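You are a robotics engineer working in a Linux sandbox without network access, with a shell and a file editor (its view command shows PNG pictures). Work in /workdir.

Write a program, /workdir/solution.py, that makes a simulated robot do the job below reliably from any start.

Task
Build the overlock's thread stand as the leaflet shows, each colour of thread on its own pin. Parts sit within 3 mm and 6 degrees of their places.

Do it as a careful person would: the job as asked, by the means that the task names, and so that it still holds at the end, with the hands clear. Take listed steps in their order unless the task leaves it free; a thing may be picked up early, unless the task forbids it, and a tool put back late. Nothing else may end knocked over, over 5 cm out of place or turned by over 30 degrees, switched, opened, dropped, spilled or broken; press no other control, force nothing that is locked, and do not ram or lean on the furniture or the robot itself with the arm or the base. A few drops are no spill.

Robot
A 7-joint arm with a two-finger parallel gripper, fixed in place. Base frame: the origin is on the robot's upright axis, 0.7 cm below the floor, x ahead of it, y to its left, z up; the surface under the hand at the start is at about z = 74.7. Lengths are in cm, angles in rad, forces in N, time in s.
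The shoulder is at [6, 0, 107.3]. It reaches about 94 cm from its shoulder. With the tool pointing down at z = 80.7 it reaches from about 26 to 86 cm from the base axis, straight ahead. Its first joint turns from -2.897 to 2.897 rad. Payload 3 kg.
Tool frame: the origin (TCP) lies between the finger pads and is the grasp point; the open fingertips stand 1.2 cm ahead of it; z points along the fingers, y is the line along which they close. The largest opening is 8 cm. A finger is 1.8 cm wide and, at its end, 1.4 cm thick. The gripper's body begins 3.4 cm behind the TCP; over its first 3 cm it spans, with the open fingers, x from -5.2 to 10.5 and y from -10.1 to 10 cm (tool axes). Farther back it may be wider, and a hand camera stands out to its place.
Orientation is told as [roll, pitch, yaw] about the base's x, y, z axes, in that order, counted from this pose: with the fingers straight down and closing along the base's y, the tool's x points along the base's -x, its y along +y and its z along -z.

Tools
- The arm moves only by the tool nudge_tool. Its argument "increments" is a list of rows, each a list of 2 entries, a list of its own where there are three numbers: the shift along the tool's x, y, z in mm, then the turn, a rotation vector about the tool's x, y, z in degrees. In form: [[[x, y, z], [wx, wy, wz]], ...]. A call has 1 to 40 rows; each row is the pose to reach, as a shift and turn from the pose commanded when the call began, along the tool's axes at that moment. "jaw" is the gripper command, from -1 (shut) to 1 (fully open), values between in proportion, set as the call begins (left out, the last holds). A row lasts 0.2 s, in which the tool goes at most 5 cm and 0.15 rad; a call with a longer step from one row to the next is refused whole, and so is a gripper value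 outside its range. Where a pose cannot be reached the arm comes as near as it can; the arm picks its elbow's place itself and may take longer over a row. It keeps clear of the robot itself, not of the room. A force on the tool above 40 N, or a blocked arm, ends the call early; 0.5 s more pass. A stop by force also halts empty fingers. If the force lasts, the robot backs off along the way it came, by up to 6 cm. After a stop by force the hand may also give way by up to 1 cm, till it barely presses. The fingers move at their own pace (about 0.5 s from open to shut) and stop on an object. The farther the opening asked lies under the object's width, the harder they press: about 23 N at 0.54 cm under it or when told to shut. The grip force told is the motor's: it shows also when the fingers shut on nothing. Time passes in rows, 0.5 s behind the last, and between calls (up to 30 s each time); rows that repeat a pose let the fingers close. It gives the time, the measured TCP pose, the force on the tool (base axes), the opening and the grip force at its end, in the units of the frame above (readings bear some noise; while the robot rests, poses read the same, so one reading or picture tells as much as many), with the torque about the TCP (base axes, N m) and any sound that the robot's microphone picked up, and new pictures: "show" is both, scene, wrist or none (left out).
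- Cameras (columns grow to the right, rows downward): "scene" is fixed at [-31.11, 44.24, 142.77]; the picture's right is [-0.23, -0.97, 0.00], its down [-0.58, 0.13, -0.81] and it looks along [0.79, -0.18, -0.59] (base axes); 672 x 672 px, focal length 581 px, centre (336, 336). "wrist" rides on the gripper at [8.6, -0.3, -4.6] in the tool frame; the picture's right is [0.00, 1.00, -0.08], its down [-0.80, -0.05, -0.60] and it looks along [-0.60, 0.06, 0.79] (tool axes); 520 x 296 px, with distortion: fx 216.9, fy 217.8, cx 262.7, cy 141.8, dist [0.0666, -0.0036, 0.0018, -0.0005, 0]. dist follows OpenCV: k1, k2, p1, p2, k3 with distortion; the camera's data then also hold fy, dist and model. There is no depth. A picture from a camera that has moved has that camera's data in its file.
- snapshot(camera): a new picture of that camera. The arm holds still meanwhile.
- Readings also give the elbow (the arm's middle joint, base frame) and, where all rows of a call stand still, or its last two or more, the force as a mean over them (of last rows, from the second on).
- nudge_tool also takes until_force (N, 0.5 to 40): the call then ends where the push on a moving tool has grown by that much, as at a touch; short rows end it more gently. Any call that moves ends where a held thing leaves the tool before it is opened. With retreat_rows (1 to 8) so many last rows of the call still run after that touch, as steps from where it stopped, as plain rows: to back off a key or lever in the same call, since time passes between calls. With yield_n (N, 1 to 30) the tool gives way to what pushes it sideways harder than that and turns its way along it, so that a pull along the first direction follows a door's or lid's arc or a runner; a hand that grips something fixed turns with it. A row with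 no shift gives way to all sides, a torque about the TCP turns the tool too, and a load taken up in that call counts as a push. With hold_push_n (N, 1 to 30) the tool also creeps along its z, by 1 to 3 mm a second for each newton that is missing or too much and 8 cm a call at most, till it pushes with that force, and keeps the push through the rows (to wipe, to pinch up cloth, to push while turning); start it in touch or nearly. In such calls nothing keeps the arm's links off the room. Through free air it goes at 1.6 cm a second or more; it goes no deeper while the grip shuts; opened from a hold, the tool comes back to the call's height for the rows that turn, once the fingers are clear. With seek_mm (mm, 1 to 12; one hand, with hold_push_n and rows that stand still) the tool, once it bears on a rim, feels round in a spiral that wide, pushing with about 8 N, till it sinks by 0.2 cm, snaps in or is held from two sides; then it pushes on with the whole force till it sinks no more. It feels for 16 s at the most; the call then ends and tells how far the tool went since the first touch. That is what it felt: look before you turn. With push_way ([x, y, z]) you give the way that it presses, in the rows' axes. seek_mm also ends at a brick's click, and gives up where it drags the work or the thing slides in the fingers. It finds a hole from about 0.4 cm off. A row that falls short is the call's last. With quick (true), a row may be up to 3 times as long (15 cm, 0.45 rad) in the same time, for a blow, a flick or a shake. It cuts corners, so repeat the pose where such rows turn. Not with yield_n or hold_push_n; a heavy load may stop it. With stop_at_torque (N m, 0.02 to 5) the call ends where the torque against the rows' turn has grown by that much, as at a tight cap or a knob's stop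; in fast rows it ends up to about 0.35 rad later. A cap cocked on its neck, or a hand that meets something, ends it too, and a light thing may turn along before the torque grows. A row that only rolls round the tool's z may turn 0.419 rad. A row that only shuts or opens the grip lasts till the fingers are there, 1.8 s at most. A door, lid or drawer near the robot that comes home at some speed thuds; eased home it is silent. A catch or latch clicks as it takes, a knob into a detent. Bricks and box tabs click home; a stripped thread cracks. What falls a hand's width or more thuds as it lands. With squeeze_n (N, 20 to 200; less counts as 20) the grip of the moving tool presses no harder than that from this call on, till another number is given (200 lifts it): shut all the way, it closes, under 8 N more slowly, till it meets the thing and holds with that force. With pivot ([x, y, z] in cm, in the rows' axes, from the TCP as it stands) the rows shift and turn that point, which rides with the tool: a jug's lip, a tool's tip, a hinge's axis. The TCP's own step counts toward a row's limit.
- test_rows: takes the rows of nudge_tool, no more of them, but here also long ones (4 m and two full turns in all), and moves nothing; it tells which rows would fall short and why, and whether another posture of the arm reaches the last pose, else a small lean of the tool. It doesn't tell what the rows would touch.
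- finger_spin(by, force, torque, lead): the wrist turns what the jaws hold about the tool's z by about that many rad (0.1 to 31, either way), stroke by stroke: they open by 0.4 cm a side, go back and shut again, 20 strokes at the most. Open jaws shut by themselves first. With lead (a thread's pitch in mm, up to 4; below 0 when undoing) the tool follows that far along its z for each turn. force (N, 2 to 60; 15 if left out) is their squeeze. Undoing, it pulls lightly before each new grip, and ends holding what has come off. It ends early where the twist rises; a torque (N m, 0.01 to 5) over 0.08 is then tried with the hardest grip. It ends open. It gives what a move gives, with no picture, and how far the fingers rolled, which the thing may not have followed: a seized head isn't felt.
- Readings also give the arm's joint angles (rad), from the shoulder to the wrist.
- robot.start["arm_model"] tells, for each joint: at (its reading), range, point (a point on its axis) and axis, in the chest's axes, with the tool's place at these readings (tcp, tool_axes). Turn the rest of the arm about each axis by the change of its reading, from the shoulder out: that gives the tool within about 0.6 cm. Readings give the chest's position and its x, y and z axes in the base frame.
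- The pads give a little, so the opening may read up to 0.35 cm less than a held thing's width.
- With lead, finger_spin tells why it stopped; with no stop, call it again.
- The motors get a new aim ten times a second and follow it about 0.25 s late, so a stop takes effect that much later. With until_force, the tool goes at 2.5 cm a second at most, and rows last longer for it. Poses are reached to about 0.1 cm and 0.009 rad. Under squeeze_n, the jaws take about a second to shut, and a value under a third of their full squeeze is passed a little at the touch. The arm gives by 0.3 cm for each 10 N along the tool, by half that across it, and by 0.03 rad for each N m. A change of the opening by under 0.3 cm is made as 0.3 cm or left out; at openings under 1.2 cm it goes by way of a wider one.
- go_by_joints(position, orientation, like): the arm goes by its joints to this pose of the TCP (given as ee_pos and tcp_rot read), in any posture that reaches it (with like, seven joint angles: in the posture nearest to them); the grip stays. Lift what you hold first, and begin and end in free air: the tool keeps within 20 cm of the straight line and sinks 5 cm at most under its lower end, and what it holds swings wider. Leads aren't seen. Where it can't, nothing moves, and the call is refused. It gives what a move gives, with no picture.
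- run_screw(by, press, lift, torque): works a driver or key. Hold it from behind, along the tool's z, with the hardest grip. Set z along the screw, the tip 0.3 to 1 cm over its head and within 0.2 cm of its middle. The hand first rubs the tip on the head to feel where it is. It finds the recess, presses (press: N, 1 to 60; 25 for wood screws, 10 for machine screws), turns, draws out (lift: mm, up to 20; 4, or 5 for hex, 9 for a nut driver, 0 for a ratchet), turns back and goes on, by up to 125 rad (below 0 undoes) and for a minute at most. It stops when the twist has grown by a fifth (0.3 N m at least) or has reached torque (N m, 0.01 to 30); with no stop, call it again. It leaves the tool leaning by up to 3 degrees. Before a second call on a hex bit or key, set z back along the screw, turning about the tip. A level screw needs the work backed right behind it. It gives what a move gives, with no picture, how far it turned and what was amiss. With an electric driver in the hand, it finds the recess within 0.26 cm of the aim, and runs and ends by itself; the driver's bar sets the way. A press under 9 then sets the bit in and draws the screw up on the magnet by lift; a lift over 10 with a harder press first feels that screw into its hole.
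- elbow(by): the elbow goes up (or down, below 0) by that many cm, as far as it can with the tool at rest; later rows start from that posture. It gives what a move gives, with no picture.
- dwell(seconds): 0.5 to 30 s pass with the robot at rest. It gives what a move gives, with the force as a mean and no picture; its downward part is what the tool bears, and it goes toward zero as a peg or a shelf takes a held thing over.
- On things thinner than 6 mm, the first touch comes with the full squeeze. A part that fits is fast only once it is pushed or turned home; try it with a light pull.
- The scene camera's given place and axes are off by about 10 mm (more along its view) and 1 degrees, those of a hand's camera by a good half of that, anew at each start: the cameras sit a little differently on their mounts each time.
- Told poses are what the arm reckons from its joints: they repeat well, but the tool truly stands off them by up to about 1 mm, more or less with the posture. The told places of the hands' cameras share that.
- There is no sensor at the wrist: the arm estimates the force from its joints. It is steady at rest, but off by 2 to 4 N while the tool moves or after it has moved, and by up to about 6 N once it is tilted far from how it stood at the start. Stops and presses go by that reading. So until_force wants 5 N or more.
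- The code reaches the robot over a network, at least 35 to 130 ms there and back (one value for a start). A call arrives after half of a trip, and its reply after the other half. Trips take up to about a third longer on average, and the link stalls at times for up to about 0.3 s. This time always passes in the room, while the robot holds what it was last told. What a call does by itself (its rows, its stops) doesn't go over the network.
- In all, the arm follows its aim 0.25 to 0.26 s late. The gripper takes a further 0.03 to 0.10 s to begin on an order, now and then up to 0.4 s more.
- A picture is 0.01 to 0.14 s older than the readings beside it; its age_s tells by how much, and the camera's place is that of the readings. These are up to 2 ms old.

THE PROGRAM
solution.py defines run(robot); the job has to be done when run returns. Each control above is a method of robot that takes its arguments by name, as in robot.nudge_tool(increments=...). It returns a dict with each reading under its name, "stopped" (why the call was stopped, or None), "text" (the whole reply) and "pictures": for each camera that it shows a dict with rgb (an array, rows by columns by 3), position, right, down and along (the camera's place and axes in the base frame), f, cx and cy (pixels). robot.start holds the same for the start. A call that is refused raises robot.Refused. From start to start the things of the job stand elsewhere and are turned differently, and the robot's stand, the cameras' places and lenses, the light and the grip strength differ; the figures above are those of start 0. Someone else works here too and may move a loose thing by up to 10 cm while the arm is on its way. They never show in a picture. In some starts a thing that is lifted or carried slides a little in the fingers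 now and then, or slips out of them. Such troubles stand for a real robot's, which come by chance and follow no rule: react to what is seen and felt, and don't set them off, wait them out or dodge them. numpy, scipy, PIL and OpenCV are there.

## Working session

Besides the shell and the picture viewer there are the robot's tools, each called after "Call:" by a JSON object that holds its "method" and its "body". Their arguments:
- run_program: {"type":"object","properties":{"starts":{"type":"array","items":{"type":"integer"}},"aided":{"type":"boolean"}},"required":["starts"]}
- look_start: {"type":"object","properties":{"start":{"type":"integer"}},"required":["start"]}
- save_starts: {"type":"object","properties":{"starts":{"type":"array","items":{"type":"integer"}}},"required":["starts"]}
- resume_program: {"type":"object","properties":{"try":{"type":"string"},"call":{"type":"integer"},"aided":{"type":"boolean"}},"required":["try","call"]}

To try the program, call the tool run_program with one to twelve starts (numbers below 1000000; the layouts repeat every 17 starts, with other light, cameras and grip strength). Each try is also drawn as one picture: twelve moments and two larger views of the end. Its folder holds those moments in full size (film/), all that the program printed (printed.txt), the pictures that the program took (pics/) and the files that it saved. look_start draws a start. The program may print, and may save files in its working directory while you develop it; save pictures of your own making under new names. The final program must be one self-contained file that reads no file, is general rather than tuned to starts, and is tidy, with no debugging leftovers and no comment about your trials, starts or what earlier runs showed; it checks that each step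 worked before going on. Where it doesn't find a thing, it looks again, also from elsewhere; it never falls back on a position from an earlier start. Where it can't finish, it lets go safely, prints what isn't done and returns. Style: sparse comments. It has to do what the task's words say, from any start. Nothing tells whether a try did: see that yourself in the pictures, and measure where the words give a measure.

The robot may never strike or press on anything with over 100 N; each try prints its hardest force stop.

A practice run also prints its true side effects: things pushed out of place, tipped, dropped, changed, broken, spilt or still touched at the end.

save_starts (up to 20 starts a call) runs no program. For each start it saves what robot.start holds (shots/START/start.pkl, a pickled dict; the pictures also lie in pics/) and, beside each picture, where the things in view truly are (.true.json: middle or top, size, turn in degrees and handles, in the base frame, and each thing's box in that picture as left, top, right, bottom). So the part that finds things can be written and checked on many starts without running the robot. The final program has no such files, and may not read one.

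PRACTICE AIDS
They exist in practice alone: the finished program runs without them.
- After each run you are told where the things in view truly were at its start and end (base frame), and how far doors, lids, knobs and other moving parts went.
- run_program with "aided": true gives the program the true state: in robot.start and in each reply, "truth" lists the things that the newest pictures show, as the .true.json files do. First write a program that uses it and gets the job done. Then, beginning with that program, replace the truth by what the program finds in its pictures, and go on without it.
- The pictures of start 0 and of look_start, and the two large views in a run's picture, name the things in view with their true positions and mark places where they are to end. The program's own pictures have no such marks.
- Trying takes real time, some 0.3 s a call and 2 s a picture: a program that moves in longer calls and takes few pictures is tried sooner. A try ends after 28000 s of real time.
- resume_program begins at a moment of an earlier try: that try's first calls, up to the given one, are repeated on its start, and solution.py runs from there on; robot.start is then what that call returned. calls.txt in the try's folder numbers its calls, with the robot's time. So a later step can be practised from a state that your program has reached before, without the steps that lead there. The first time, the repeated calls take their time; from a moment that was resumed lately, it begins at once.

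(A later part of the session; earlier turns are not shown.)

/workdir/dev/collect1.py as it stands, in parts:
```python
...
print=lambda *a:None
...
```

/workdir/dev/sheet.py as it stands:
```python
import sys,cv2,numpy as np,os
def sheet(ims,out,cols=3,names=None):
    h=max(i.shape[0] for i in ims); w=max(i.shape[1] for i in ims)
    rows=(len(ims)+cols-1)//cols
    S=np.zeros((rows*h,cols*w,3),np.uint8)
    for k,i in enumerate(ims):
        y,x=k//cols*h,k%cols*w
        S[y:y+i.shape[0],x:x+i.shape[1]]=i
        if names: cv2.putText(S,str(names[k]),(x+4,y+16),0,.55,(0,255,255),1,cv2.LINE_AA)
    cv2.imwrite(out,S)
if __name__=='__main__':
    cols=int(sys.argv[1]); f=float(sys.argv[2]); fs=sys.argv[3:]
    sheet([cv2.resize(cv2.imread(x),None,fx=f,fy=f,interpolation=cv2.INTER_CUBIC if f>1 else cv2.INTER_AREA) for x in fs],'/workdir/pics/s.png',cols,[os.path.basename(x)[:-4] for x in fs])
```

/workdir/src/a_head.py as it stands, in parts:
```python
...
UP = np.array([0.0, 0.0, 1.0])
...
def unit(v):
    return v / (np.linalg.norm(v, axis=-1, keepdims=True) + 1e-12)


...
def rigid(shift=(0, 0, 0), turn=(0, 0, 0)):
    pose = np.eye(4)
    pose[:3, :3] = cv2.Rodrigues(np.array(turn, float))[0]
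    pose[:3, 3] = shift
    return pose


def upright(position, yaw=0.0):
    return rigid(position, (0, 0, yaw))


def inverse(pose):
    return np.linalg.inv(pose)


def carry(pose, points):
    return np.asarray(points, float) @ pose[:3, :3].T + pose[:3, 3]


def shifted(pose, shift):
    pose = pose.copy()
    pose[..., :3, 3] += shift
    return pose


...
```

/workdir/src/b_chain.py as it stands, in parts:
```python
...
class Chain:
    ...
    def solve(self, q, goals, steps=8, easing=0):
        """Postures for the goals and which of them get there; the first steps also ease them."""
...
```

View /workdir/pics/s.png

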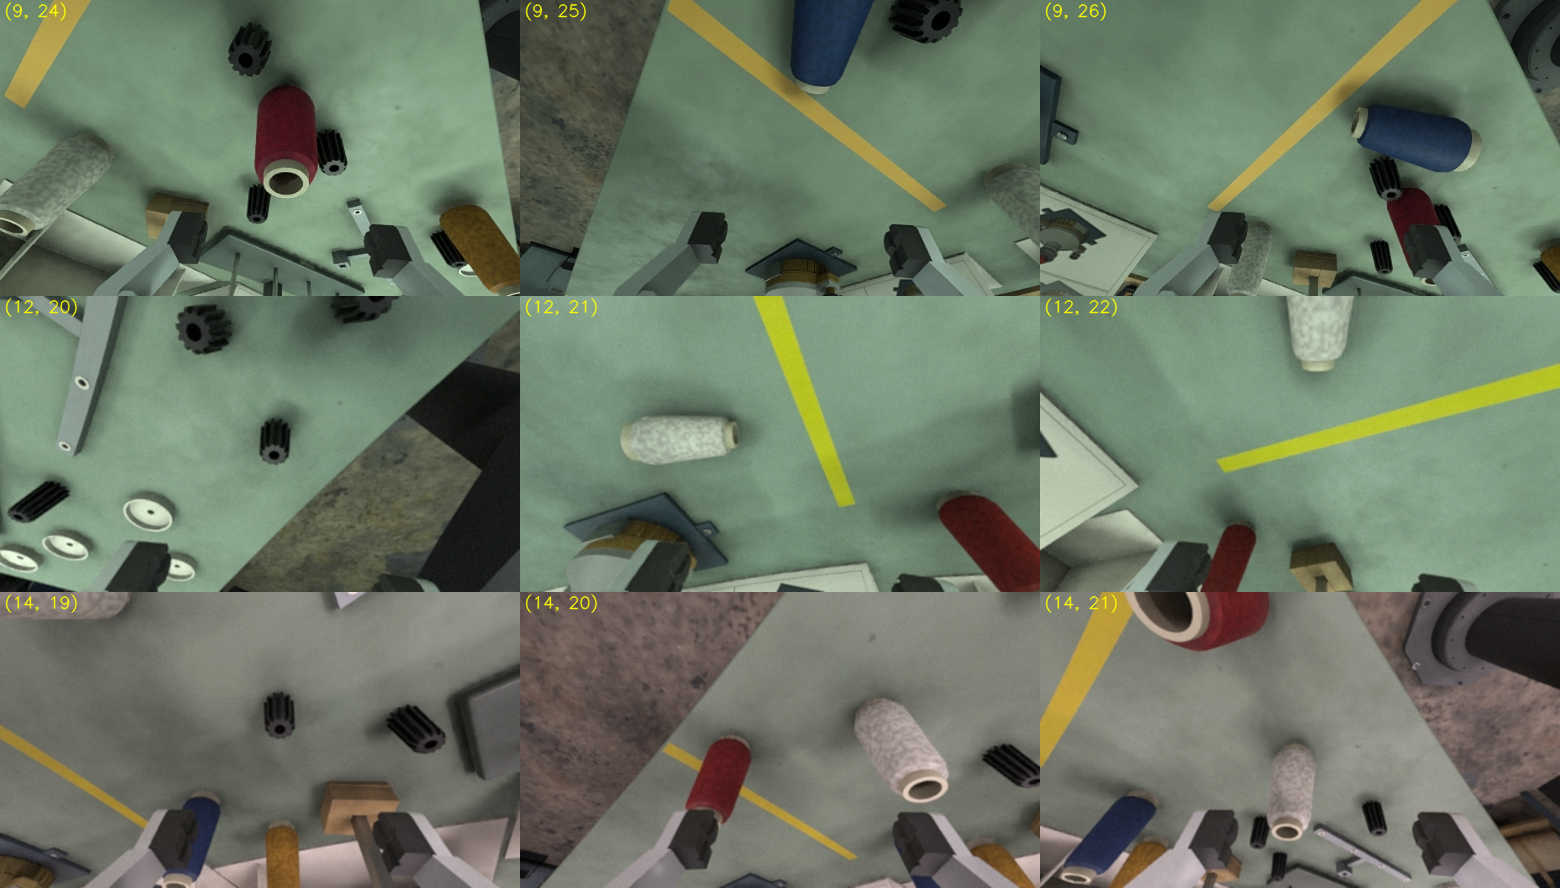

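```bash
cd /workdir
cat > src/c_shapes.py <<'E'

# ---------------------------------------------------------------- the parts' shapes

class Solid:
    """A convex body between two similar outlines at two heights."""

    def __init__(self, lower, upper):
        self.lower, self.upper = lower, upper
        sides = unit(np.cross(np.roll(lower, -1, 0) - lower, upper - lower))
        self.normals = np.vstack([sides, -UP, UP])
        self.offsets = (self.normals * np.vstack([lower, lower[0], upper[0]])).sum(1)
        self.corners = np.vstack([lower, upper])
        self.middle = self.corners.mean(0)
        self.radius = np.linalg.norm(self.corners - self.middle, axis=1).max()

    def hides(self, points, eye, swell=-0.03):
        slope = (eye - points) @ self.normals.T
        slope[np.abs(slope) < 1e-9] = 1e-9
        crossing = (self.offsets + swell - points @ self.normals.T) / slope
        enter = np.where(slope < 0, crossing, 0).max(1, initial=0)
        return enter < np.where(slope > 0, crossing, 1).min(1, initial=1)

    def surface(self, gap=0.9):
        def spread(a, b):
            return np.linspace(a, b, int(np.linalg.norm(b - a, axis=-1).max() / gap) + 2)

        if len(self.lower) > 4:
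            every = 1 if np.ptp(self.lower[:, 0]) > 2 else 4
            return spread(self.lower[::every], self.upper[::every]).reshape(-1, 3)
        layers = [spread(spread(a, b), spread(d, c)).reshape(-1, 3)
                  for a, b, c, d in spread(self.lower, self.upper)]
        return np.vstack(layers)


def circle(radius, z, x=0.0, y=0.0, count=16):
    angle = np.arange(count) * 2 * np.pi / count
    return np.column_stack([x + radius * np.cos(angle), y + radius * np.sin(angle), np.full(count, z)])


def oblong(length, width, z, x=0.0, y=0.0):
    return np.array([[-1, -1, 0], [1, -1, 0], [1, 1, 0], [-1, 1, 0]]) * [length / 2, width / 2, 0] + [x, y, z]


def box(length, width, z0, z1, x=0.0, y=0.0):
    return Solid(oblong(length, width, z0, x, y), oblong(length, width, z1, x, y))


def taper(r0, z0, r1, z1, x=0.0, y=0.0):
    return Solid(circle(r0, z0, x, y), circle(r1, z1, x, y))


# A point on an edge: the way into its face, that face's normal, the normal of a face that must
# be turned away, and whether its face is lighter (1) or darker (-1) than what lies beyond.
EDGE = np.dtype([("point", float, 3), ("tangent", float, 3), ("inward", float, 3),
                 ("face", float, 3), ("back", float, 3), ("shade", float)])


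def edge(points, inward, face, shade=0, back=(0, 0, 0)):
    rows = np.zeros(len(points), EDGE)
    rows["point"], rows["inward"], rows["face"] = points, inward, face
    rows["tangent"] = np.cross(rows["inward"], rows["face"])
    rows["back"], rows["shade"] = back, shade
    return rows


def between(a, b, gap):
    count = max(3, int(np.linalg.norm(b - a) / gap))
    return a + (b - a) * np.linspace(0, 1, count + 2)[1:-1, None]


def round_edge(radius, z, shade, count, x=0.0, y=0.0, hole=False):
    points = circle(radius, z, x, y, count)
    return edge(points, unit([x, y, z] - points) * (-1 if hole else 1), UP, shade)


def square_edge(corners, shade, gap, sides=range(4), hole=False):
    pairs = [(corners[i], corners[(i + 1) % 4]) for i in sides]
    return np.hstack([edge(between(a, b, gap), np.cross(UP, unit(b - a)) * (-1 if hole else 1), UP, shade)
                      for a, b in pairs])


def post_edges(width, z0, z1, gap, x=0.0, y=0.0):
    """The upright edges of a square post, where they are part of its outline."""
    rows = []
    for sx, sy in itertools.product((-1, 1), repeat=2):
        foot = np.array([x + sx * width / 2, y + sy * width / 2, z0])
        a, b = np.array([sx, 0, 0]), np.array([0, sy, 0])
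        points = between(foot, foot + UP * (z1 - z0), gap)
        rows += [edge(points, -b, a, back=b), edge(points, -a, b, back=a)]
    return np.hstack(rows)


class Shape:
    """A kind of part at its nominal size, standing on z = 0."""

    def __init__(self, name, solids, edges, flanks=(), turns=1):
        self.name, self.solids, self.flanks, self.turns = name, solids, flanks, turns
        self.edges = np.hstack(edges)
        self.groups = np.hstack([np.full(len(e), i) for i, e in enumerate(edges)])  # DEV
        self.cloud = np.vstack([solid.surface() for solid in solids])
        self.height = self.cloud[:, 2].max()

    def outline(self, eye):
        """The edges that face an eye, with the outlines of the round flanks."""
        sight = unit(eye - self.edges["point"])
        facing = (sight * self.edges["face"]).sum(1) > 0.1
        rows = [self.edges[facing & ((sight * self.edges["back"]).sum(1) <= 0)]]
        for r0, z0, r1, z1, x, y, shade, count in self.flanks:
            slope = (r1 - r0) / (z1 - z0)
            cosine = (r0 + slope * (eye[2] - z0)) / (np.hypot(eye[0] - x, eye[1] - y) + 1e-9)
            for side in (-1, 1) if abs(cosine) < 0.8 else ():
                angle = np.arctan2(eye[1] - y, eye[0] - x) + side * np.arccos(cosine)
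                out = np.array([np.cos(angle), np.sin(angle), 0])
                points = between(out * r0 + [x, y, z0], out * r1 + [x, y, z1], (z1 - z0) / count)
                rows.append(edge(points, -out, UP, shade))
                rows[-1]["tangent"] = unit(points[-1] - points[0])
        return np.hstack(rows)

E
cat > src/d_dims.py <<'E'

PLATE_TOP, PIN_TOP, SOCKET_TOP = 1.2, 8.4, 3.6
PINS = [(x, -2.1) for x in (-11.4, -3.8, 3.8, 11.4)]
SOCKET = (0.0, 3.9)
STEM = SOCKET[1] - PINS[0][1]
DISH_FLOOR, MAST_SHOULDER = 0.25, 19.2

BASE = Shape(
    "base",
    [box(31.6, 11.4, 0, PLATE_TOP), box(2.6, 2.6, PLATE_TOP, SOCKET_TOP, *SOCKET)]
    + [taper(0.33, PLATE_TOP, 0.33, PIN_TOP, *pin) for pin in PINS],
    [square_edge(oblong(31.6, 11.4, PLATE_TOP), -1, 0.8, (0, 2)),
     square_edge(oblong(31.6, 11.4, PLATE_TOP), -1, 0.5, (1, 3)),
     square_edge(oblong(2.6, 2.6, SOCKET_TOP, *SOCKET), 0, 0.4),
     square_edge(oblong(1.5, 1.5, SOCKET_TOP, *SOCKET), 1, 0.25, hole=True)],
    [(0.33, PLATE_TOP + 0.4, 0.33, PIN_TOP - 0.5, *pin, 0, 10) for pin in PINS])
DISH = Shape(
    "dish",
    [taper(2.9, 0, 2.9, 1.0)],
    [round_edge(2.9, 1.0, 1, 36), round_edge(2.65, 1.0, 1, 36, hole=True),
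     round_edge(0.39, DISH_FLOOR, 1, 12, hole=True)], turns=24)
ADAPTER = Shape(
    "adapter",
    [taper(1.4, 0, 1.05, 4.0)],
    [round_edge(1.05, 4.0, 0, 20), round_edge(0.42, 4.0, 1, 12, hole=True)],
    [(1.4, 0, 1.05, 4.0, 0, 0, -1, 12)], turns=24)
CONE = Shape(
    "cone",
    [taper(1.75, 0, 1.2, 9.5), taper(1.9, 0.7, 2.4, 1.5), taper(2.4, 1.5, 1.75, 8.2)],
    [round_edge(1.2, 9.5, 1, 24), round_edge(0.9, 9.5, 1, 24, hole=True)],
    [(2.4, 1.5, 1.75, 8.2, 0, 0, 0, 16)], turns=24)
MAST = Shape(
    "mast",
    [box(1.4, 1.4, 0, MAST_SHOULDER), box(0.9, 0.9, MAST_SHOULDER, 21.2)],
    [post_edges(1.4, 0, MAST_SHOULDER, 0.6), post_edges(0.9, MAST_SHOULDER, 21.2, 0.3),
     square_edge(oblong(1.4, 1.4, MAST_SHOULDER), 0, 0.3),
     square_edge(oblong(0.9, 0.9, 21.2), 0, 0.2)], turns=4)
GUIDE = Shape(
    "guide arm",
    [box(2.1, 2.1, 0, 2.0), box(1.2, STEM, 0, 0.8, 0, -STEM / 2), box(25.6, 1.3, 0, 0.8, 0, -STEM)],
    [square_edge(oblong(25.6, 1.3, 0.8, 0, -STEM), 0, 0.9, (0, 2)),
     square_edge(oblong(25.6, 1.3, 0.8, 0, -STEM), 0, 0.4, (1, 3)),
     square_edge(oblong(1.2, 4.0, 0.8, 0, -3.2), 0, 0.5, (1, 3)),
     square_edge(oblong(2.1, 2.1, 2.0), 0, 0.4),
     square_edge(oblong(1.0, 1.0, 2.0), 1, 0.25, hole=True)]
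    + [round_edge(0.5, 0.85, 1, 10, x, -STEM) for x, _ in PINS])
BLOCK = Shape("mast block", [box(7, 7, 0, 2.8)], [square_edge(oblong(7, 7, 2.8), 0, 0.6)], turns=4)

E
cat > src/e_view.py <<'E'

class Part:
    """A thing in the room: its shape, size and where it is believed to be."""

    def __init__(self, shape, pose, scale=1.0, colour=None):
        self.shape, self.pose, self.scale, self.colour = shape, pose, scale, colour

    def __str__(self):
        return f"{self.colour} {self.shape.name}" if self.colour else self.shape.name

    def at(self, pose):
        return Part(self.shape, pose, self.scale, self.colour)

    def world(self, points):
        return carry(self.pose, np.asarray(points) * self.scale)

    def local(self, points):
        return carry(inverse(self.pose), points) / self.scale

    def middle(self):
        return self.world(UP * self.shape.height / 2)

    def hides(self, points, eye, swell=-0.03):
        points, eye = self.local(points), self.local(eye)
        return np.any([solid.hides(points, eye, swell) for solid in self.shape.solids], 0)


# ---------------------------------------------------------------- seeing

OPPONENT = np.array([[0.3, 0.5, 0.2], [1.6, -1.6, 0.0], [-0.5, -0.5, 1.0]], np.float32)


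def sample(image, pixels):
    flat = np.float32(pixels).reshape(-1, 2)
    grid = np.resize(flat, (len(flat) // 512 + 1, 512, 2))
    values = cv2.remap(image, grid, None, cv2.INTER_LINEAR, borderMode=cv2.BORDER_REPLICATE)
    return values.reshape(-1, *image.shape[2:])[:len(flat)].reshape(*pixels.shape[:-1], *image.shape[2:])


class View:
    """A picture; `mount` is the correction of its camera's told place, shared by all its views."""

    def __init__(self, picture, mount, tool=None, opening=0.0):
        self.rgb = np.float32(picture["rgb"])
        self.contrast = cv2.GaussianBlur(self.rgb, (0, 0), 0.6) @ OPPONENT.T
        axes = np.column_stack([picture["right"], picture["down"], picture["along"]])
        self.told = rigid(picture["position"], Rotation.from_matrix(axes).as_rotvec())
        self.focal = np.array([picture["f"], picture.get("fy", picture["f"])])
        self.centre = np.array([picture["cx"], picture["cy"]]) - 0.5
        self.dist = picture.get("dist", np.zeros(5))
        self.mount, self.tool, self.opening = mount, tool, opening

    @property
    def pose(self):
        return self.told @ self.mount

    @property
    def eye(self):
        return self.pose[:3, 3]

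    def project(self, points):
        local = carry(inverse(self.pose), points)
        depth = np.maximum(local[..., 2], 1e-3)
        x, y = local[..., 0] / depth, local[..., 1] / depth
        k1, k2, p1, p2, k3 = self.dist
        r2 = np.minimum(x * x + y * y, 2.6)
        gain = 1 + r2 * (k1 + r2 * (k2 + r2 * k3)) + 2 * np.clip(p1 * y + p2 * x, -0.02, 0.02)
        return np.stack([x * gain + p2 * r2, y * gain + p1 * r2], -1) * self.focal + self.centre

    def shows(self, points, border=4):
        """Which points are in the picture and not behind a finger."""
        pixels = self.project(points)
        seen = ((pixels > border) & (pixels < np.array(self.rgb.shape[1::-1]) - 1 - border)).all(-1)
        if self.tool is not None:
            back = inverse(self.tool)
            for finger in fingers(self.opening):
                seen[seen] = ~finger.hides(carry(back, points[seen]), carry(back, self.eye), 0.12)
        return seen


def fingers(opening):
    return [Solid(oblong(2.1, 2.9, -4.0, 0, side * (opening / 2 + 1.55)),
                  oblong(1.8, 1.4, 1.2, 0, side * (opening / 2 + 0.7))) for side in (-1, 1)]


class Sighting:
    """The edges of a part as measured in one view, within `reach` pixels of where they should be."""

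    STEP = 0.5

    def __init__(self, part, view, others=(), reach=2.0, slide=0):
        self.part, self.view = part, view
        edges = part.shape.outline(part.local(view.eye))
        points = part.world(edges["point"])
        seen = view.shows(points)
        for other in [part] * (part.shape is not DISH) + [other for other in others if other is not part]:
            if seen.any():
                seen[seen] = ~other.hides(points[seen], view.eye, -0.05 if other is part else 0.0)
        self.share = seen.mean() if len(seen) else 0.0
        edges, points = edges[seen], points[seen]
        self.edges = edges
        pixels = view.project(points)
        along = unit(view.project(part.world(edges["point"] + 0.01 * edges["tangent"])) - pixels)
        inward = view.project(part.world(edges["point"] + 0.01 * edges["inward"])) - pixels
        self.normals = along[:, ::-1] * [1, -1]
        self.normals *= -np.sign((self.normals * inward).sum(1, keepdims=True))
        self.targets, self.weights = pixels, np.zeros(len(edges))
        if len(edges) < 6:
            return
        span = int((reach + 1.5 * slide) / self.STEP) + 2
        offsets = np.arange(-span, span + 1) * self.STEP
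        strength = self.strength(pixels, along, offsets)
        offsets = offsets[1:-1]
        expected = self.slid(strength, offsets, slide) if slide else np.zeros(len(edges))
        found, peak = self.peaks(strength, offsets, expected, reach)
        self.targets = pixels + self.normals * found[:, None]
        self.weights = peak ** 2 / (1 + peak ** 2)

    def strength(self, pixels, along, offsets):
        """How strong an edge of the right shading is at each offset; 1 is a faint one."""
        lines = pixels[:, None] + self.normals[:, None] * offsets[:, None]
        profile = np.mean([sample(self.view.contrast, lines + along[:, None] * t) for t in (-1, 0, 1)], 0)
        fall = (profile[:, :-2] - profile[:, 2:]) / (2 * self.STEP)
        shade = self.edges["shade"][:, None]
        strength = np.where(shade == 0, np.linalg.norm(fall, axis=2), np.maximum(shade * fall[..., 0], 0))
        return strength / (2.0 + 0.025 * profile[..., 0].mean(1, keepdims=True))

    def slid(self, strength, offsets, slide):
        """The offsets that go with the best shift of the whole outline."""
        steps = np.arange(-slide, slide + 0.1, self.STEP * (1 + slide // 8))
        shifts = np.stack(np.meshgrid(steps, steps), -1).reshape(-1, 2)
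        moved = shifts @ self.normals.T
        index = np.rint((moved - offsets[0]) / self.STEP).astype(int)
        score = (strength / (3 + strength))[np.arange(len(strength)), index].mean(1)
        return moved[np.argmax(score * (1 - 0.1 * (shifts ** 2).sum(1) / slide ** 2))]

    def peaks(self, strength, offsets, expected, reach):
        left, middle, right = strength[:, :-2], strength[:, 1:-1], strength[:, 2:]
        away = (offsets[1:-1] - expected[:, None]) / reach
        score = np.sqrt(middle) * np.exp(-away ** 2) * ((middle > left) & (middle >= right) & (abs(away) <= 1))
        best = np.arange(len(score)), score.argmax(1)
        bend = np.minimum(left[best] + right[best] - 2 * middle[best], -1e-6)
        fine = np.clip((left[best] - right[best]) / (2 * bend), -1, 1)
        return offsets[1:-1][best[1]] + fine * self.STEP, middle[best] * (score[best] > 0)

    def misses(self):
        pixels = self.view.project(self.part.world(self.edges["point"]))
        return ((self.targets - pixels) * self.normals).sum(1)

    def agreement(self):
        return self.weights * np.exp(-(self.misses() / 0.9) ** 2)

    def equations(self, tolerance):
        """The edge points, and the weighted misses with their change as a point moves."""
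        points = self.part.world(self.edges["point"])
        moved = self.view.project(points[:, None] + 0.01 * np.eye(3)) - self.view.project(points)[:, None]
        misses = self.misses()
        weights = np.sqrt(self.weights) / (1 + (misses / tolerance) ** 2) / 0.7
        return points, (moved * self.normals[:, None]).sum(2) * weights[:, None] / 0.01, misses * weights


def by_twist(points, slopes, frame):
    """Turns slopes by the points' shifts into slopes by a shift and turn in the frame's own axes."""
    axes = frame[:3, :3]
    return np.hstack([slopes @ axes, np.cross(points - frame[:3, 3], slopes) @ axes])


ON_TABLE = np.array([2, 2, 1e-4, 1e-4, 1e-4, 0.3])


def fit(part, views, others=(), freedom=ON_TABLE, frame=None, slide=0):
    """Moves the part onto its edges in the views and tells how well they agree, from 0 to 1.

    `freedom` is how far it may be expected to shift and turn along the axes of `frame`."""
    frame = upright(part.pose[:3, 3]) if frame is None else frame
    grip = inverse(frame) @ part.pose
    twist, stiffness = np.zeros(6), 1 / np.array(freedom) ** 2
    for reach in (3.0, 2.5, 2.0, 1.5):
        sightings = [Sighting(part, view, others, reach, slide) for view in views]
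        slide = 0
        for _ in range(3):
            normal, pull = np.diag(stiffness), -stiffness * twist
            for sighting in sightings:
                points, slopes, misses = sighting.equations(0.7 * reach)
                rows = by_twist(points, slopes, frame)
                normal, pull = normal + rows.T @ rows, pull + rows.T @ misses
            step = np.linalg.solve(normal, pull)
            twist += step
            frame = frame @ rigid(step[:3], step[3:])
            part.pose = frame @ grip
    return agreement(sightings)


def agreement(sightings):
    values = np.hstack([sighting.agreement() for sighting in sightings])
    return values.sum() / max(len(values), 12)


def calibrate(parts, views, slide=0, rounds=(3.0, 2.0, 1.5)):
    """Fits the hand camera's mount, the table's height, the parts' size and their places together."""
    mount, first_view = views[0].mount, 8 + 3 * len(parts)
    spread = np.hstack([[0.6] * 3, [0.02] * 3, 2, 0.1] + [[2, 2, 0.3]] * len(parts)
                       + [[0.03] * 3 + [0.0008] * 3] * len(views))
    total = np.zeros(len(spread))
    for reach in rounds:
        sightings = [(i, k, Sighting(part, view, parts, reach, slide))
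                     for i, part in enumerate(parts) for k, view in enumerate(views)]
        sightings = [entry for entry in sightings if entry[2].share > 0.4]
        for tolerance in np.array([2 + slide, 1 + slide / 2, 0.7, 0.7]) * reach:
            total[first_view:] = 0
            normal, pull = np.diag(1 / spread ** 2), -total / spread ** 2
            for i, k, sighting in sightings:
                points, slopes, misses = sighting.equations(tolerance)
                foot = sighting.part.pose[:3, 3]
                camera = -by_twist(points, slopes, sighting.view.pose)
                place = by_twist(points, slopes, upright(foot))
                growth = ((points - foot) * slopes).sum(1, keepdims=True)
                rows = np.hstack([camera, place[:, [2]], growth, place[:, [0, 1, 5]], camera])
                index = np.r_[:8, 8 + 3 * i + np.arange(3), first_view + 6 * k + np.arange(6)]
                normal[np.ix_(index, index)] += rows.T @ rows
                pull[index] += rows.T @ misses
            step = np.linalg.solve(normal, pull)
            total += step
            mount[:] = mount @ rigid(step[:3], step[3:6])
            for part, (x, y, yaw) in zip(parts, step[8:first_view].reshape(-1, 3)):
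                part.pose = shifted(part.pose @ upright((0, 0, 0), yaw), (x, y, step[6]))
                part.scale *= 1 + step[7]
        slide = 0
    return sightings, total  # DEV

E
cat > dev/common.py <<'E'
import pickle,sys,glob,json,time
sys.path.insert(0,'/workdir/dev')
from sheet import sheet
for _f in sorted(glob.glob('/workdir/src/*.py')): exec(compile(open(_f).read(),_f,'exec'))
np.set_printoptions(precision=3,suppress=True,linewidth=170)
SETS={0:'runs/004_start0',**{s:f'runs/005_start{s}' for s in (1,5,8,9,12,14)}}
def truth_parts(truth):
    base=[t for t in truth if t['name']=='thread stand base'][0]; s=base['size'][0]/31.6; out=[]
    K={'thread stand base':BASE,'cone dish':DISH,'cone adapter':ADAPTER,'overlock cone':CONE,'square mast':MAST,'thread guide arm':GUIDE,'mast block':BLOCK}
    for t in truth:
        if t['name'] in K and t['tilt']<5:
            pose=upright([*t['centre'][:2],t['foot_top_z'][0] if abs(t['foot_top_z'][0]-base['foot_top_z'][0])>.3 else base['foot_top_z'][0]],np.radians(t['yaw']))
            if K[t['name']] is GUIDE: pose=pose@rigid((0,2.8*s,0))
            out.append(Part(K[t['name']],pose,s))
    return out
def tool_of(o): return rigid(o['ee_pos'],Rotation.from_euler('xyz',o['tcp_rot']).as_rotvec())@np.diag([-1.,1,-1,1])
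def load(s):
    L=pickle.load(open('/workdir/'+SETS[s]+'/log.pkl','rb')); mount=np.eye(4)
    key=lambda o:[t['centre'] for t in o['truth'] if t['name']=='overlock cone']
    L=[(t,o) for t,o in L if np.abs(np.array(key(o))-key(L[0][1])).max()<.3]
    views=[View(o['pictures']['wrist'],mount,tool_of(o),o['gripper_width']) for t,o in L]
    for v,(t,o) in zip(views,L): v.tag=t
    tr=list(L[0][1]['truth'])
    for t,o in L:
        for x in o['truth']:
            if not any(y['name']==x['name'] and np.abs(np.array(x['centre'])-y['centre']).max()<1 for y in tr): tr.append(x)
    return L,views,tr
def draw(view,parts,k=3,roi=None,sight=True,reach=1.5):
    im=cv2.resize(np.uint8(np.clip(view.rgb[...,::-1]*(130/max(60,np.median(view.rgb))),0,255)),None,fx=k,fy=k,interpolation=cv2.INTER_CUBIC)
    for p in parts:
        S=Sighting(p,view,parts,reach)
        if not len(S.edges): continue
        px=view.project(p.world(S.edges['point']))
        for a,b,w in zip(px,S.targets,S.agreement()):
            cv2.circle(im,tuple(np.rint(((a+.5)*k-.5)*16).astype(int)),16,(0,255,0) if w>.4 else (0,0,255),-1,cv2.LINE_AA,4)
    if roi is not None:
        c=np.rint((view.project(np.array(roi[0]))+.5)*k).astype(int); h=roi[1]//2
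        c=np.clip(c,0,im.shape[1::-1])
        im=cv2.copyMakeBorder(im,h,h,h,h,0)[c[1]:c[1]+2*h,c[0]:c[0]+2*h]
    return im
E
cat > dev/cal1.py <<'E'
from common import *
out={}
for s in SETS:
    L,views,tr=load(s); parts=truth_parts(tr); p0=[p.pose.copy() for p in parts]; s0=parts[0].scale
    t=time.time()
    far=[v for v in views if v.tag in('sweep','cal')]
    S,tot=calibrate(parts,far,slide=6)
    print(s,'far ',tot[:3],tot[3:6]*1000,tot[6:8],round(time.time()-t,1))
    S,tot=calibrate(parts,views,slide=2)
    print(s,'more',tot[:3],tot[3:6]*1000,tot[6:8],'rms pos',np.sqrt(np.mean([(p.pose-q)[:2,3]**2 for p,q in zip(parts,p0)],0)),'mean',np.mean([(p.pose-q)[:3,3] for p,q in zip(parts,p0)],0))
    print('   jitter',tot[8+3*len(parts):].reshape(-1,6).std(0)*[1,1,1,1000,1000,1000],{sh.name:round(agreement([x for i,k,x in S if x.part.shape is sh]),2).item() for sh in (BASE,DISH,ADAPTER,CONE,MAST,GUIDE,BLOCK)})
    out[s]=(views[0].mount,[p.pose for p in parts],parts[0].scale)
pickle.dump(out,open('/workdir/dev/cal.pkl','wb'))
E
cd dev; python cal1.py
```

```text
0 far  [ 0.261 -0.483  0.332] [ 5.343 -0.967  1.188] [-0.098  0.005] 1.3
0 more [ 0.016 -0.011 -0.006] [-0.615 -0.298 -0.17 ] [-0.    -0.004] rms pos [0.065 0.07 ] mean [-0.011  0.06  -0.099]
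   jitter [0.01  0.01  0.011 0.504 0.35  0.37 ] {'base': 0.38, 'dish': 0.58, 'adapter': 0.64, 'cone': 0.59, 'mast': 0.62, 'guide arm': 0.44, 'mast block': 0.83}
1 far  [-0.091 -0.033 -0.552] [ 0.94   4.016 -0.031] [-0.148  0.009] 1.5
1 more [-0.019 -0.001 -0.005] [0.091 0.109 0.517] [ 0.091 -0.007] rms pos [0.053 0.076] mean [ 0.035  0.066 -0.058]
   jitter [0.011 0.008 0.011 0.313 0.328 0.273] {'base': 0.31, 'dish': 0.66, 'adapter': 0.66, 'cone': 0.48, 'mast': 0.74, 'guide arm': 0.47, 'mast block': 0.85}
5 far  [-0.433  0.105 -0.039] [0.734 1.63  4.869] [-0.217  0.009] 1.6
5 more [-0.033 -0.04  -0.04 ] [-0.958  0.563 -0.26 ] [ 0.074 -0.006] rms pos [0.099 0.065] mean [ 0.085  0.012 -0.143]
   jitter [0.022 0.017 0.019 0.587 0.67  0.493] {'base': 0.35, 'dish': 0.58, 'adapter': 0.6, 'cone': 0.63, 'mast': 0.57, 'guide arm': 0.43, 'mast block': 0.75}
8 far  [-0.005  0.179 -0.241] [ 1.464 -8.069  1.47 ] [-0.008  0.015] 1.4
8 more [-0.055  0.001  0.14 ] [ 0.789  0.791 -0.283] [-0.094 -0.009] rms pos [0.053 0.059] mean [-0.013  0.03  -0.102]Traceback (most recent call last):
  File "/workdir/dev/cal1.py", line 11, in <module>
    print('   jitter',tot[8+3*len(parts):].reshape(-1,6).std(0)*[1,1,1,1000,1000,1000],{sh.name:round(agreement([x for i,k,x in S if x.part.shape is sh]),2).item() for sh in (BASE,DISH,ADAPTER,CONE,MAST,GUIDE,BLOCK)})
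                                                                                                      ~~~~~~~~~^^^^^^^^^^^^^^^^^^^^^^^^^^^^^^^^^^^^^^^^^^
  File "/workdir/src/e_view.py", line 195, in agreement
    values = np.hstack([sighting.agreement() for sighting in sightings])
    return _nx.concatenate(arrs, 1, dtype=dtype, casting=casting)
           ~~~~~~~~~~~~~~~^^^^^^^^^^^^^^^^^^^^^^^^^^^^^^^^^^^^^^^
ValueError: need at least one array to concatenate
```

```bash
cd /workdir/dev; sed -i 's/for sh in (BASE,DISH,ADAPTER,CONE,MAST,GUIDE,BLOCK)})/for sh in (BASE,DISH,ADAPTER,CONE,MAST,GUIDE)})/' cal1.py; python cal1.py >/dev/null; cat > dims.py <<'E'
from common import *
cal=pickle.load(open('cal.pkl','rb')); rows={}
ims=[]
for s in SETS:
    L,views,tr=load(s); parts=truth_parts(tr); views[0].mount[:]=cal[s][0]
    for p,q in zip(parts,cal[s][1]): p.pose=q
    for v in views:
        for p in parts:
            S=Sighting(p,v,parts,2.5)
            if S.share<.4 or len(S.edges)<6: continue
            pts=p.world(S.edges['point']); m=S.misses()
            g=((v.project(pts[:,None]+0.01*p.pose[:3,:3].T*p.scale)-v.project(pts)[:,None])*S.normals[:,None]).sum(2)/0.01
            d=np.linalg.norm(S.edges['point'][:,None]-p.shape.edges['point'],axis=2)
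            grp=np.where(d.min(1)<1e-6,p.shape.groups[d.argmin(1)],99)
            if p.shape is GUIDE: grp=np.minimum(grp,5)
            e=S.edges
            near=((p.local(v.eye)-e['point'])*e['inward']).sum(1)<0
            for k in set(grp):
                i=(grp==k)&(S.weights>.4); gi=(g*e['inward']).sum(1)
                second=g[:,2] if k!=99 else gi*(e['point'][:,2]-p.shape.flanks[0][1])/(p.shape.flanks[0][3]-p.shape.flanks[0][1])
                rows.setdefault((p.shape.name,int(k)),[]).append(np.column_stack([gi,second,g[:,1],np.ones(len(m)),m,near])[i])
    if s in (9,):
        for sh in (BASE,DISH,ADAPTER,CONE,MAST,GUIDE):
            best=max(((p,v) for p in parts if p.shape is sh for v in views if v.shows(p.world([[0,0,0],[0,0,sh.height]]),20).all()),key=lambda x:-np.linalg.norm(x[0].world([0,0,sh.height])-x[1].eye))
            ims.append(draw(best[1],parts,6,(best[0].world([2,1,4] if sh is BASE else [0,0,sh.height*(.93 if sh is MAST else .7)]),500)))
for k in sorted(rows):
    A=np.vstack(rows[k]); w=np.ones(len(A))
    for it in range(12):
        x=np.linalg.lstsq(np.vstack([A[:,:4]*w[:,None],np.eye(4)*.3]),np.r_[A[:,4]*w,np.zeros(4)],rcond=None)[0]; r=A[:,4]-A[:,:4]@x; w=1/(1+(r/.7)**2)
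    print(k,len(A),'inward %.3f z %.3f y %.3f px %.2f'%tuple(x),'mad %.2f'%np.median(abs(r)),'near %.2f far %.2f'%(np.median(abs(r[A[:,5]>0])) if (A[:,5]>0).any() else 0,np.median(abs(r[A[:,5]==0])) if (A[:,5]==0).any() else 0))
sheet(ims,'/workdir/pics/s.png',3)
E
python dims.py
```

```text
Traceback (most recent call last):
  File "/workdir/dev/cal1.py", line 11, in <module>
    print('   jitter',tot[8+3*len(parts):].reshape(-1,6).std(0)*[1,1,1,1000,1000,1000],{sh.name:round(agreement([x for i,k,x in S if x.part.shape is sh]),2).item() for sh in (BASE,DISH,ADAPTER,CONE,MAST,GUIDE)})
                                                                                                      ~~~~~~~~~^^^^^^^^^^^^^^^^^^^^^^^^^^^^^^^^^^^^^^^^^^
  File "/workdir/src/e_view.py", line 195, in agreement
    values = np.hstack([sighting.agreement() for sighting in sightings])
ValueError: need at least one array to concatenate
Traceback (most recent call last):
  File "/workdir/dev/dims.py", line 2, in <module>
    cal=pickle.load(open('cal.pkl','rb')); rows={}
                    ~~~~^^^^^^^^^^^^^^^^
FileNotFoundError: [Errno 2] No such file or directory: 'cal.pkl'
```

View /workdir/pics/s.png

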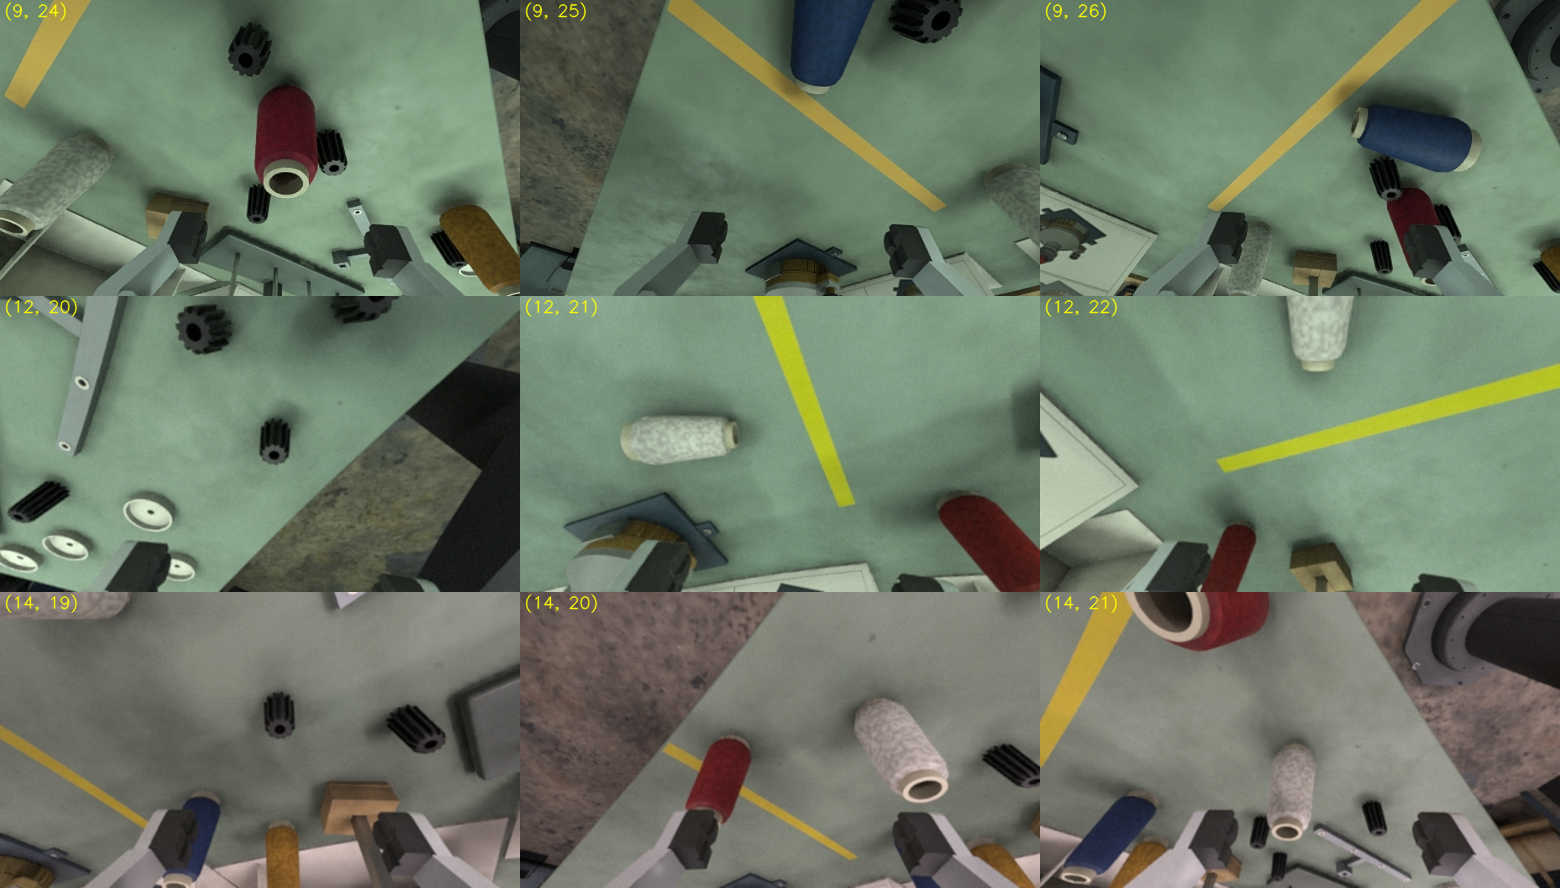

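```bash
cd /workdir/dev; sed -i 's/values = np.hstack(\[sighting.agreement() for sighting in sightings\])/values = np.hstack([[]] + [sighting.agreement() for sighting in sightings])/' ../src/e_view.py; python cal1.py |tail -12; python dims.py
```

```text
8 far  [-0.005  0.179 -0.241] [ 1.464 -8.069  1.47 ] [-0.008  0.015] 1.2
8 more [-0.055  0.001  0.14 ] [ 0.789  0.791 -0.283] [-0.094 -0.009] rms pos [0.053 0.059] mean [-0.013  0.03  -0.102]
   jitter [0.01  0.01  0.012 0.206 0.272 0.271] {'base': 0.33, 'dish': 0.61, 'adapter': 0.66, 'cone': 0.33, 'mast': 0.0, 'guide arm': 0.39}
9 far  [-0.294 -0.372 -0.513] [3.631 4.431 8.363] [-0.102  0.017] 1.3
9 more [-0.002 -0.004  0.001] [ 0.296 -0.027  0.021] [ 0.047 -0.011] rms pos [0.068 0.043] mean [ 0.046 -0.003 -0.056]
   jitter [0.008 0.011 0.011 0.345 0.276 0.22 ] {'base': 0.41, 'dish': 0.7, 'adapter': 0.62, 'cone': 0.52, 'mast': 0.81, 'guide arm': 0.46}
12 far  [-0.092 -0.016  1.12 ] [-5.175 -5.578  0.719] [0.041 0.01 ] 1.3
12 more [0.039 0.002 0.025] [-0.064 -0.514  0.026] [-0.006 -0.005] rms pos [0.087 0.058] mean [0.076 0.019 0.035]
   jitter [0.009 0.008 0.012 0.195 0.233 0.277] {'base': 0.43, 'dish': 0.58, 'adapter': 0.65, 'cone': 0.62, 'mast': 0.68, 'guide arm': 0.48}
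14 far  [-0.021  0.173  0.593] [-6.859 -0.856  1.898] [0.069 0.008] 1.3
14 more [-0.002 -0.013  0.042] [-0.211 -0.164 -0.728] [-0.059 -0.001] rms pos [0.053 0.098] mean [-0.027  0.076  0.01 ]
   jitter [0.009 0.009 0.011 0.278 0.255 0.308] {'base': 0.38, 'dish': 0.57, 'adapter': 0.67, 'cone': 0.61, 'mast': 0.63, 'guide arm': 0.49}
('adapter', 0) 6849 inward 0.098 z -0.002 y -0.006 px -0.09 mad 0.49 near 0.48 far 0.49
('adapter', 1) 4156 inward 0.015 z 0.025 y 0.001 px 0.41 mad 0.25 near 0.31 far 0.20
('adapter', 99) 8392 inward -0.019 z -0.099 y 0.002 px -0.25 mad 0.19 near 0.00 far 0.19
('base', 0) 5945 inward 0.060 z -0.094 y -0.088 px 1.02 mad 0.39 near 0.38 far 0.40
('base', 1) 2907 inward -0.086 z -0.184 y 0.012 px 0.51 mad 0.47 near 0.47 far 0.46
('base', 2) 2040 inward -0.170 z 0.186 y -0.042 px -1.66 mad 0.71 near 0.58 far 0.84
('base', 3) 1827 inward 0.008 z 0.664 y -0.088 px 0.21 mad 0.39 near 0.45 far 0.33
('base', 99) 7040 inward -0.063 z 0.047 y 0.056 px -0.12 mad 0.67 near 0.00 far 0.67
('cone', 0) 4976 inward -0.006 z 0.024 y 0.001 px 0.64 mad 0.26 near 0.29 far 0.24
('cone', 1) 5235 inward 0.069 z 0.032 y 0.001 px 0.70 mad 0.23 near 0.23 far 0.22
('cone', 99) 7114 inward -0.018 z -0.139 y 0.004 px -0.19 mad 0.19 near 0.00 far 0.19
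('dish', 0) 13364 inward 0.031 z 0.031 y -0.003 px 0.43 mad 0.19 near 0.19 far 0.19
('dish', 1) 8278 inward 0.029 z 0.012 y -0.003 px 0.59 mad 0.23 near 0.22 far 0.24
('dish', 2) 4661 inward 0.027 z 0.168 y -0.002 px 0.23 mad 0.20 near 0.21 far 0.20
('guide arm', 0) 5842 inward -0.132 z 0.184 y 0.034 px 0.03 mad 0.28 near 0.29 far 0.26
('guide arm', 1) 612 inward -0.042 z 0.183 y -0.004 px -0.31 mad 0.32 near 0.21 far 0.39
('guide arm', 2) 1943 inward 0.027 z 0.168 y 0.008 px 0.04 mad 0.20 near 0.20 far 0.20
('guide arm', 3) 2315 inward 0.003 z -0.020 y -0.147 px 0.19 mad 0.24 near 0.24 far 0.24
('guide arm', 4) 1874 inward 0.010 z -0.014 y -0.153 px 0.25 mad 0.22 near 0.22 far 0.22
('guide arm', 5) 3982 inward 0.163 z 0.090 y 0.035 px 1.86 mad 0.80 near 0.89 far 0.73
('mast', 0) 1652 inward -0.007 z -0.002 y 0.009 px -0.25 mad 0.25 near 0.00 far 0.25
('mast', 1) 252 inward -0.032 z 0.000 y 0.021 px -0.56 mad 0.25 near 0.00 far 0.25
('mast', 2) 287 inward 0.022 z -0.052 y -0.042 px -0.55 mad 0.71 near 0.84 far 0.60
('mast', 3) 379 inward 0.041 z -0.089 y 0.000 px 0.07 mad 0.42 near 0.45 far 0.41
('mast block', 0) 3006 inward 0.020 z -0.019 y -0.004 px 0.09 mad 0.15 near 0.16 far 0.15
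```

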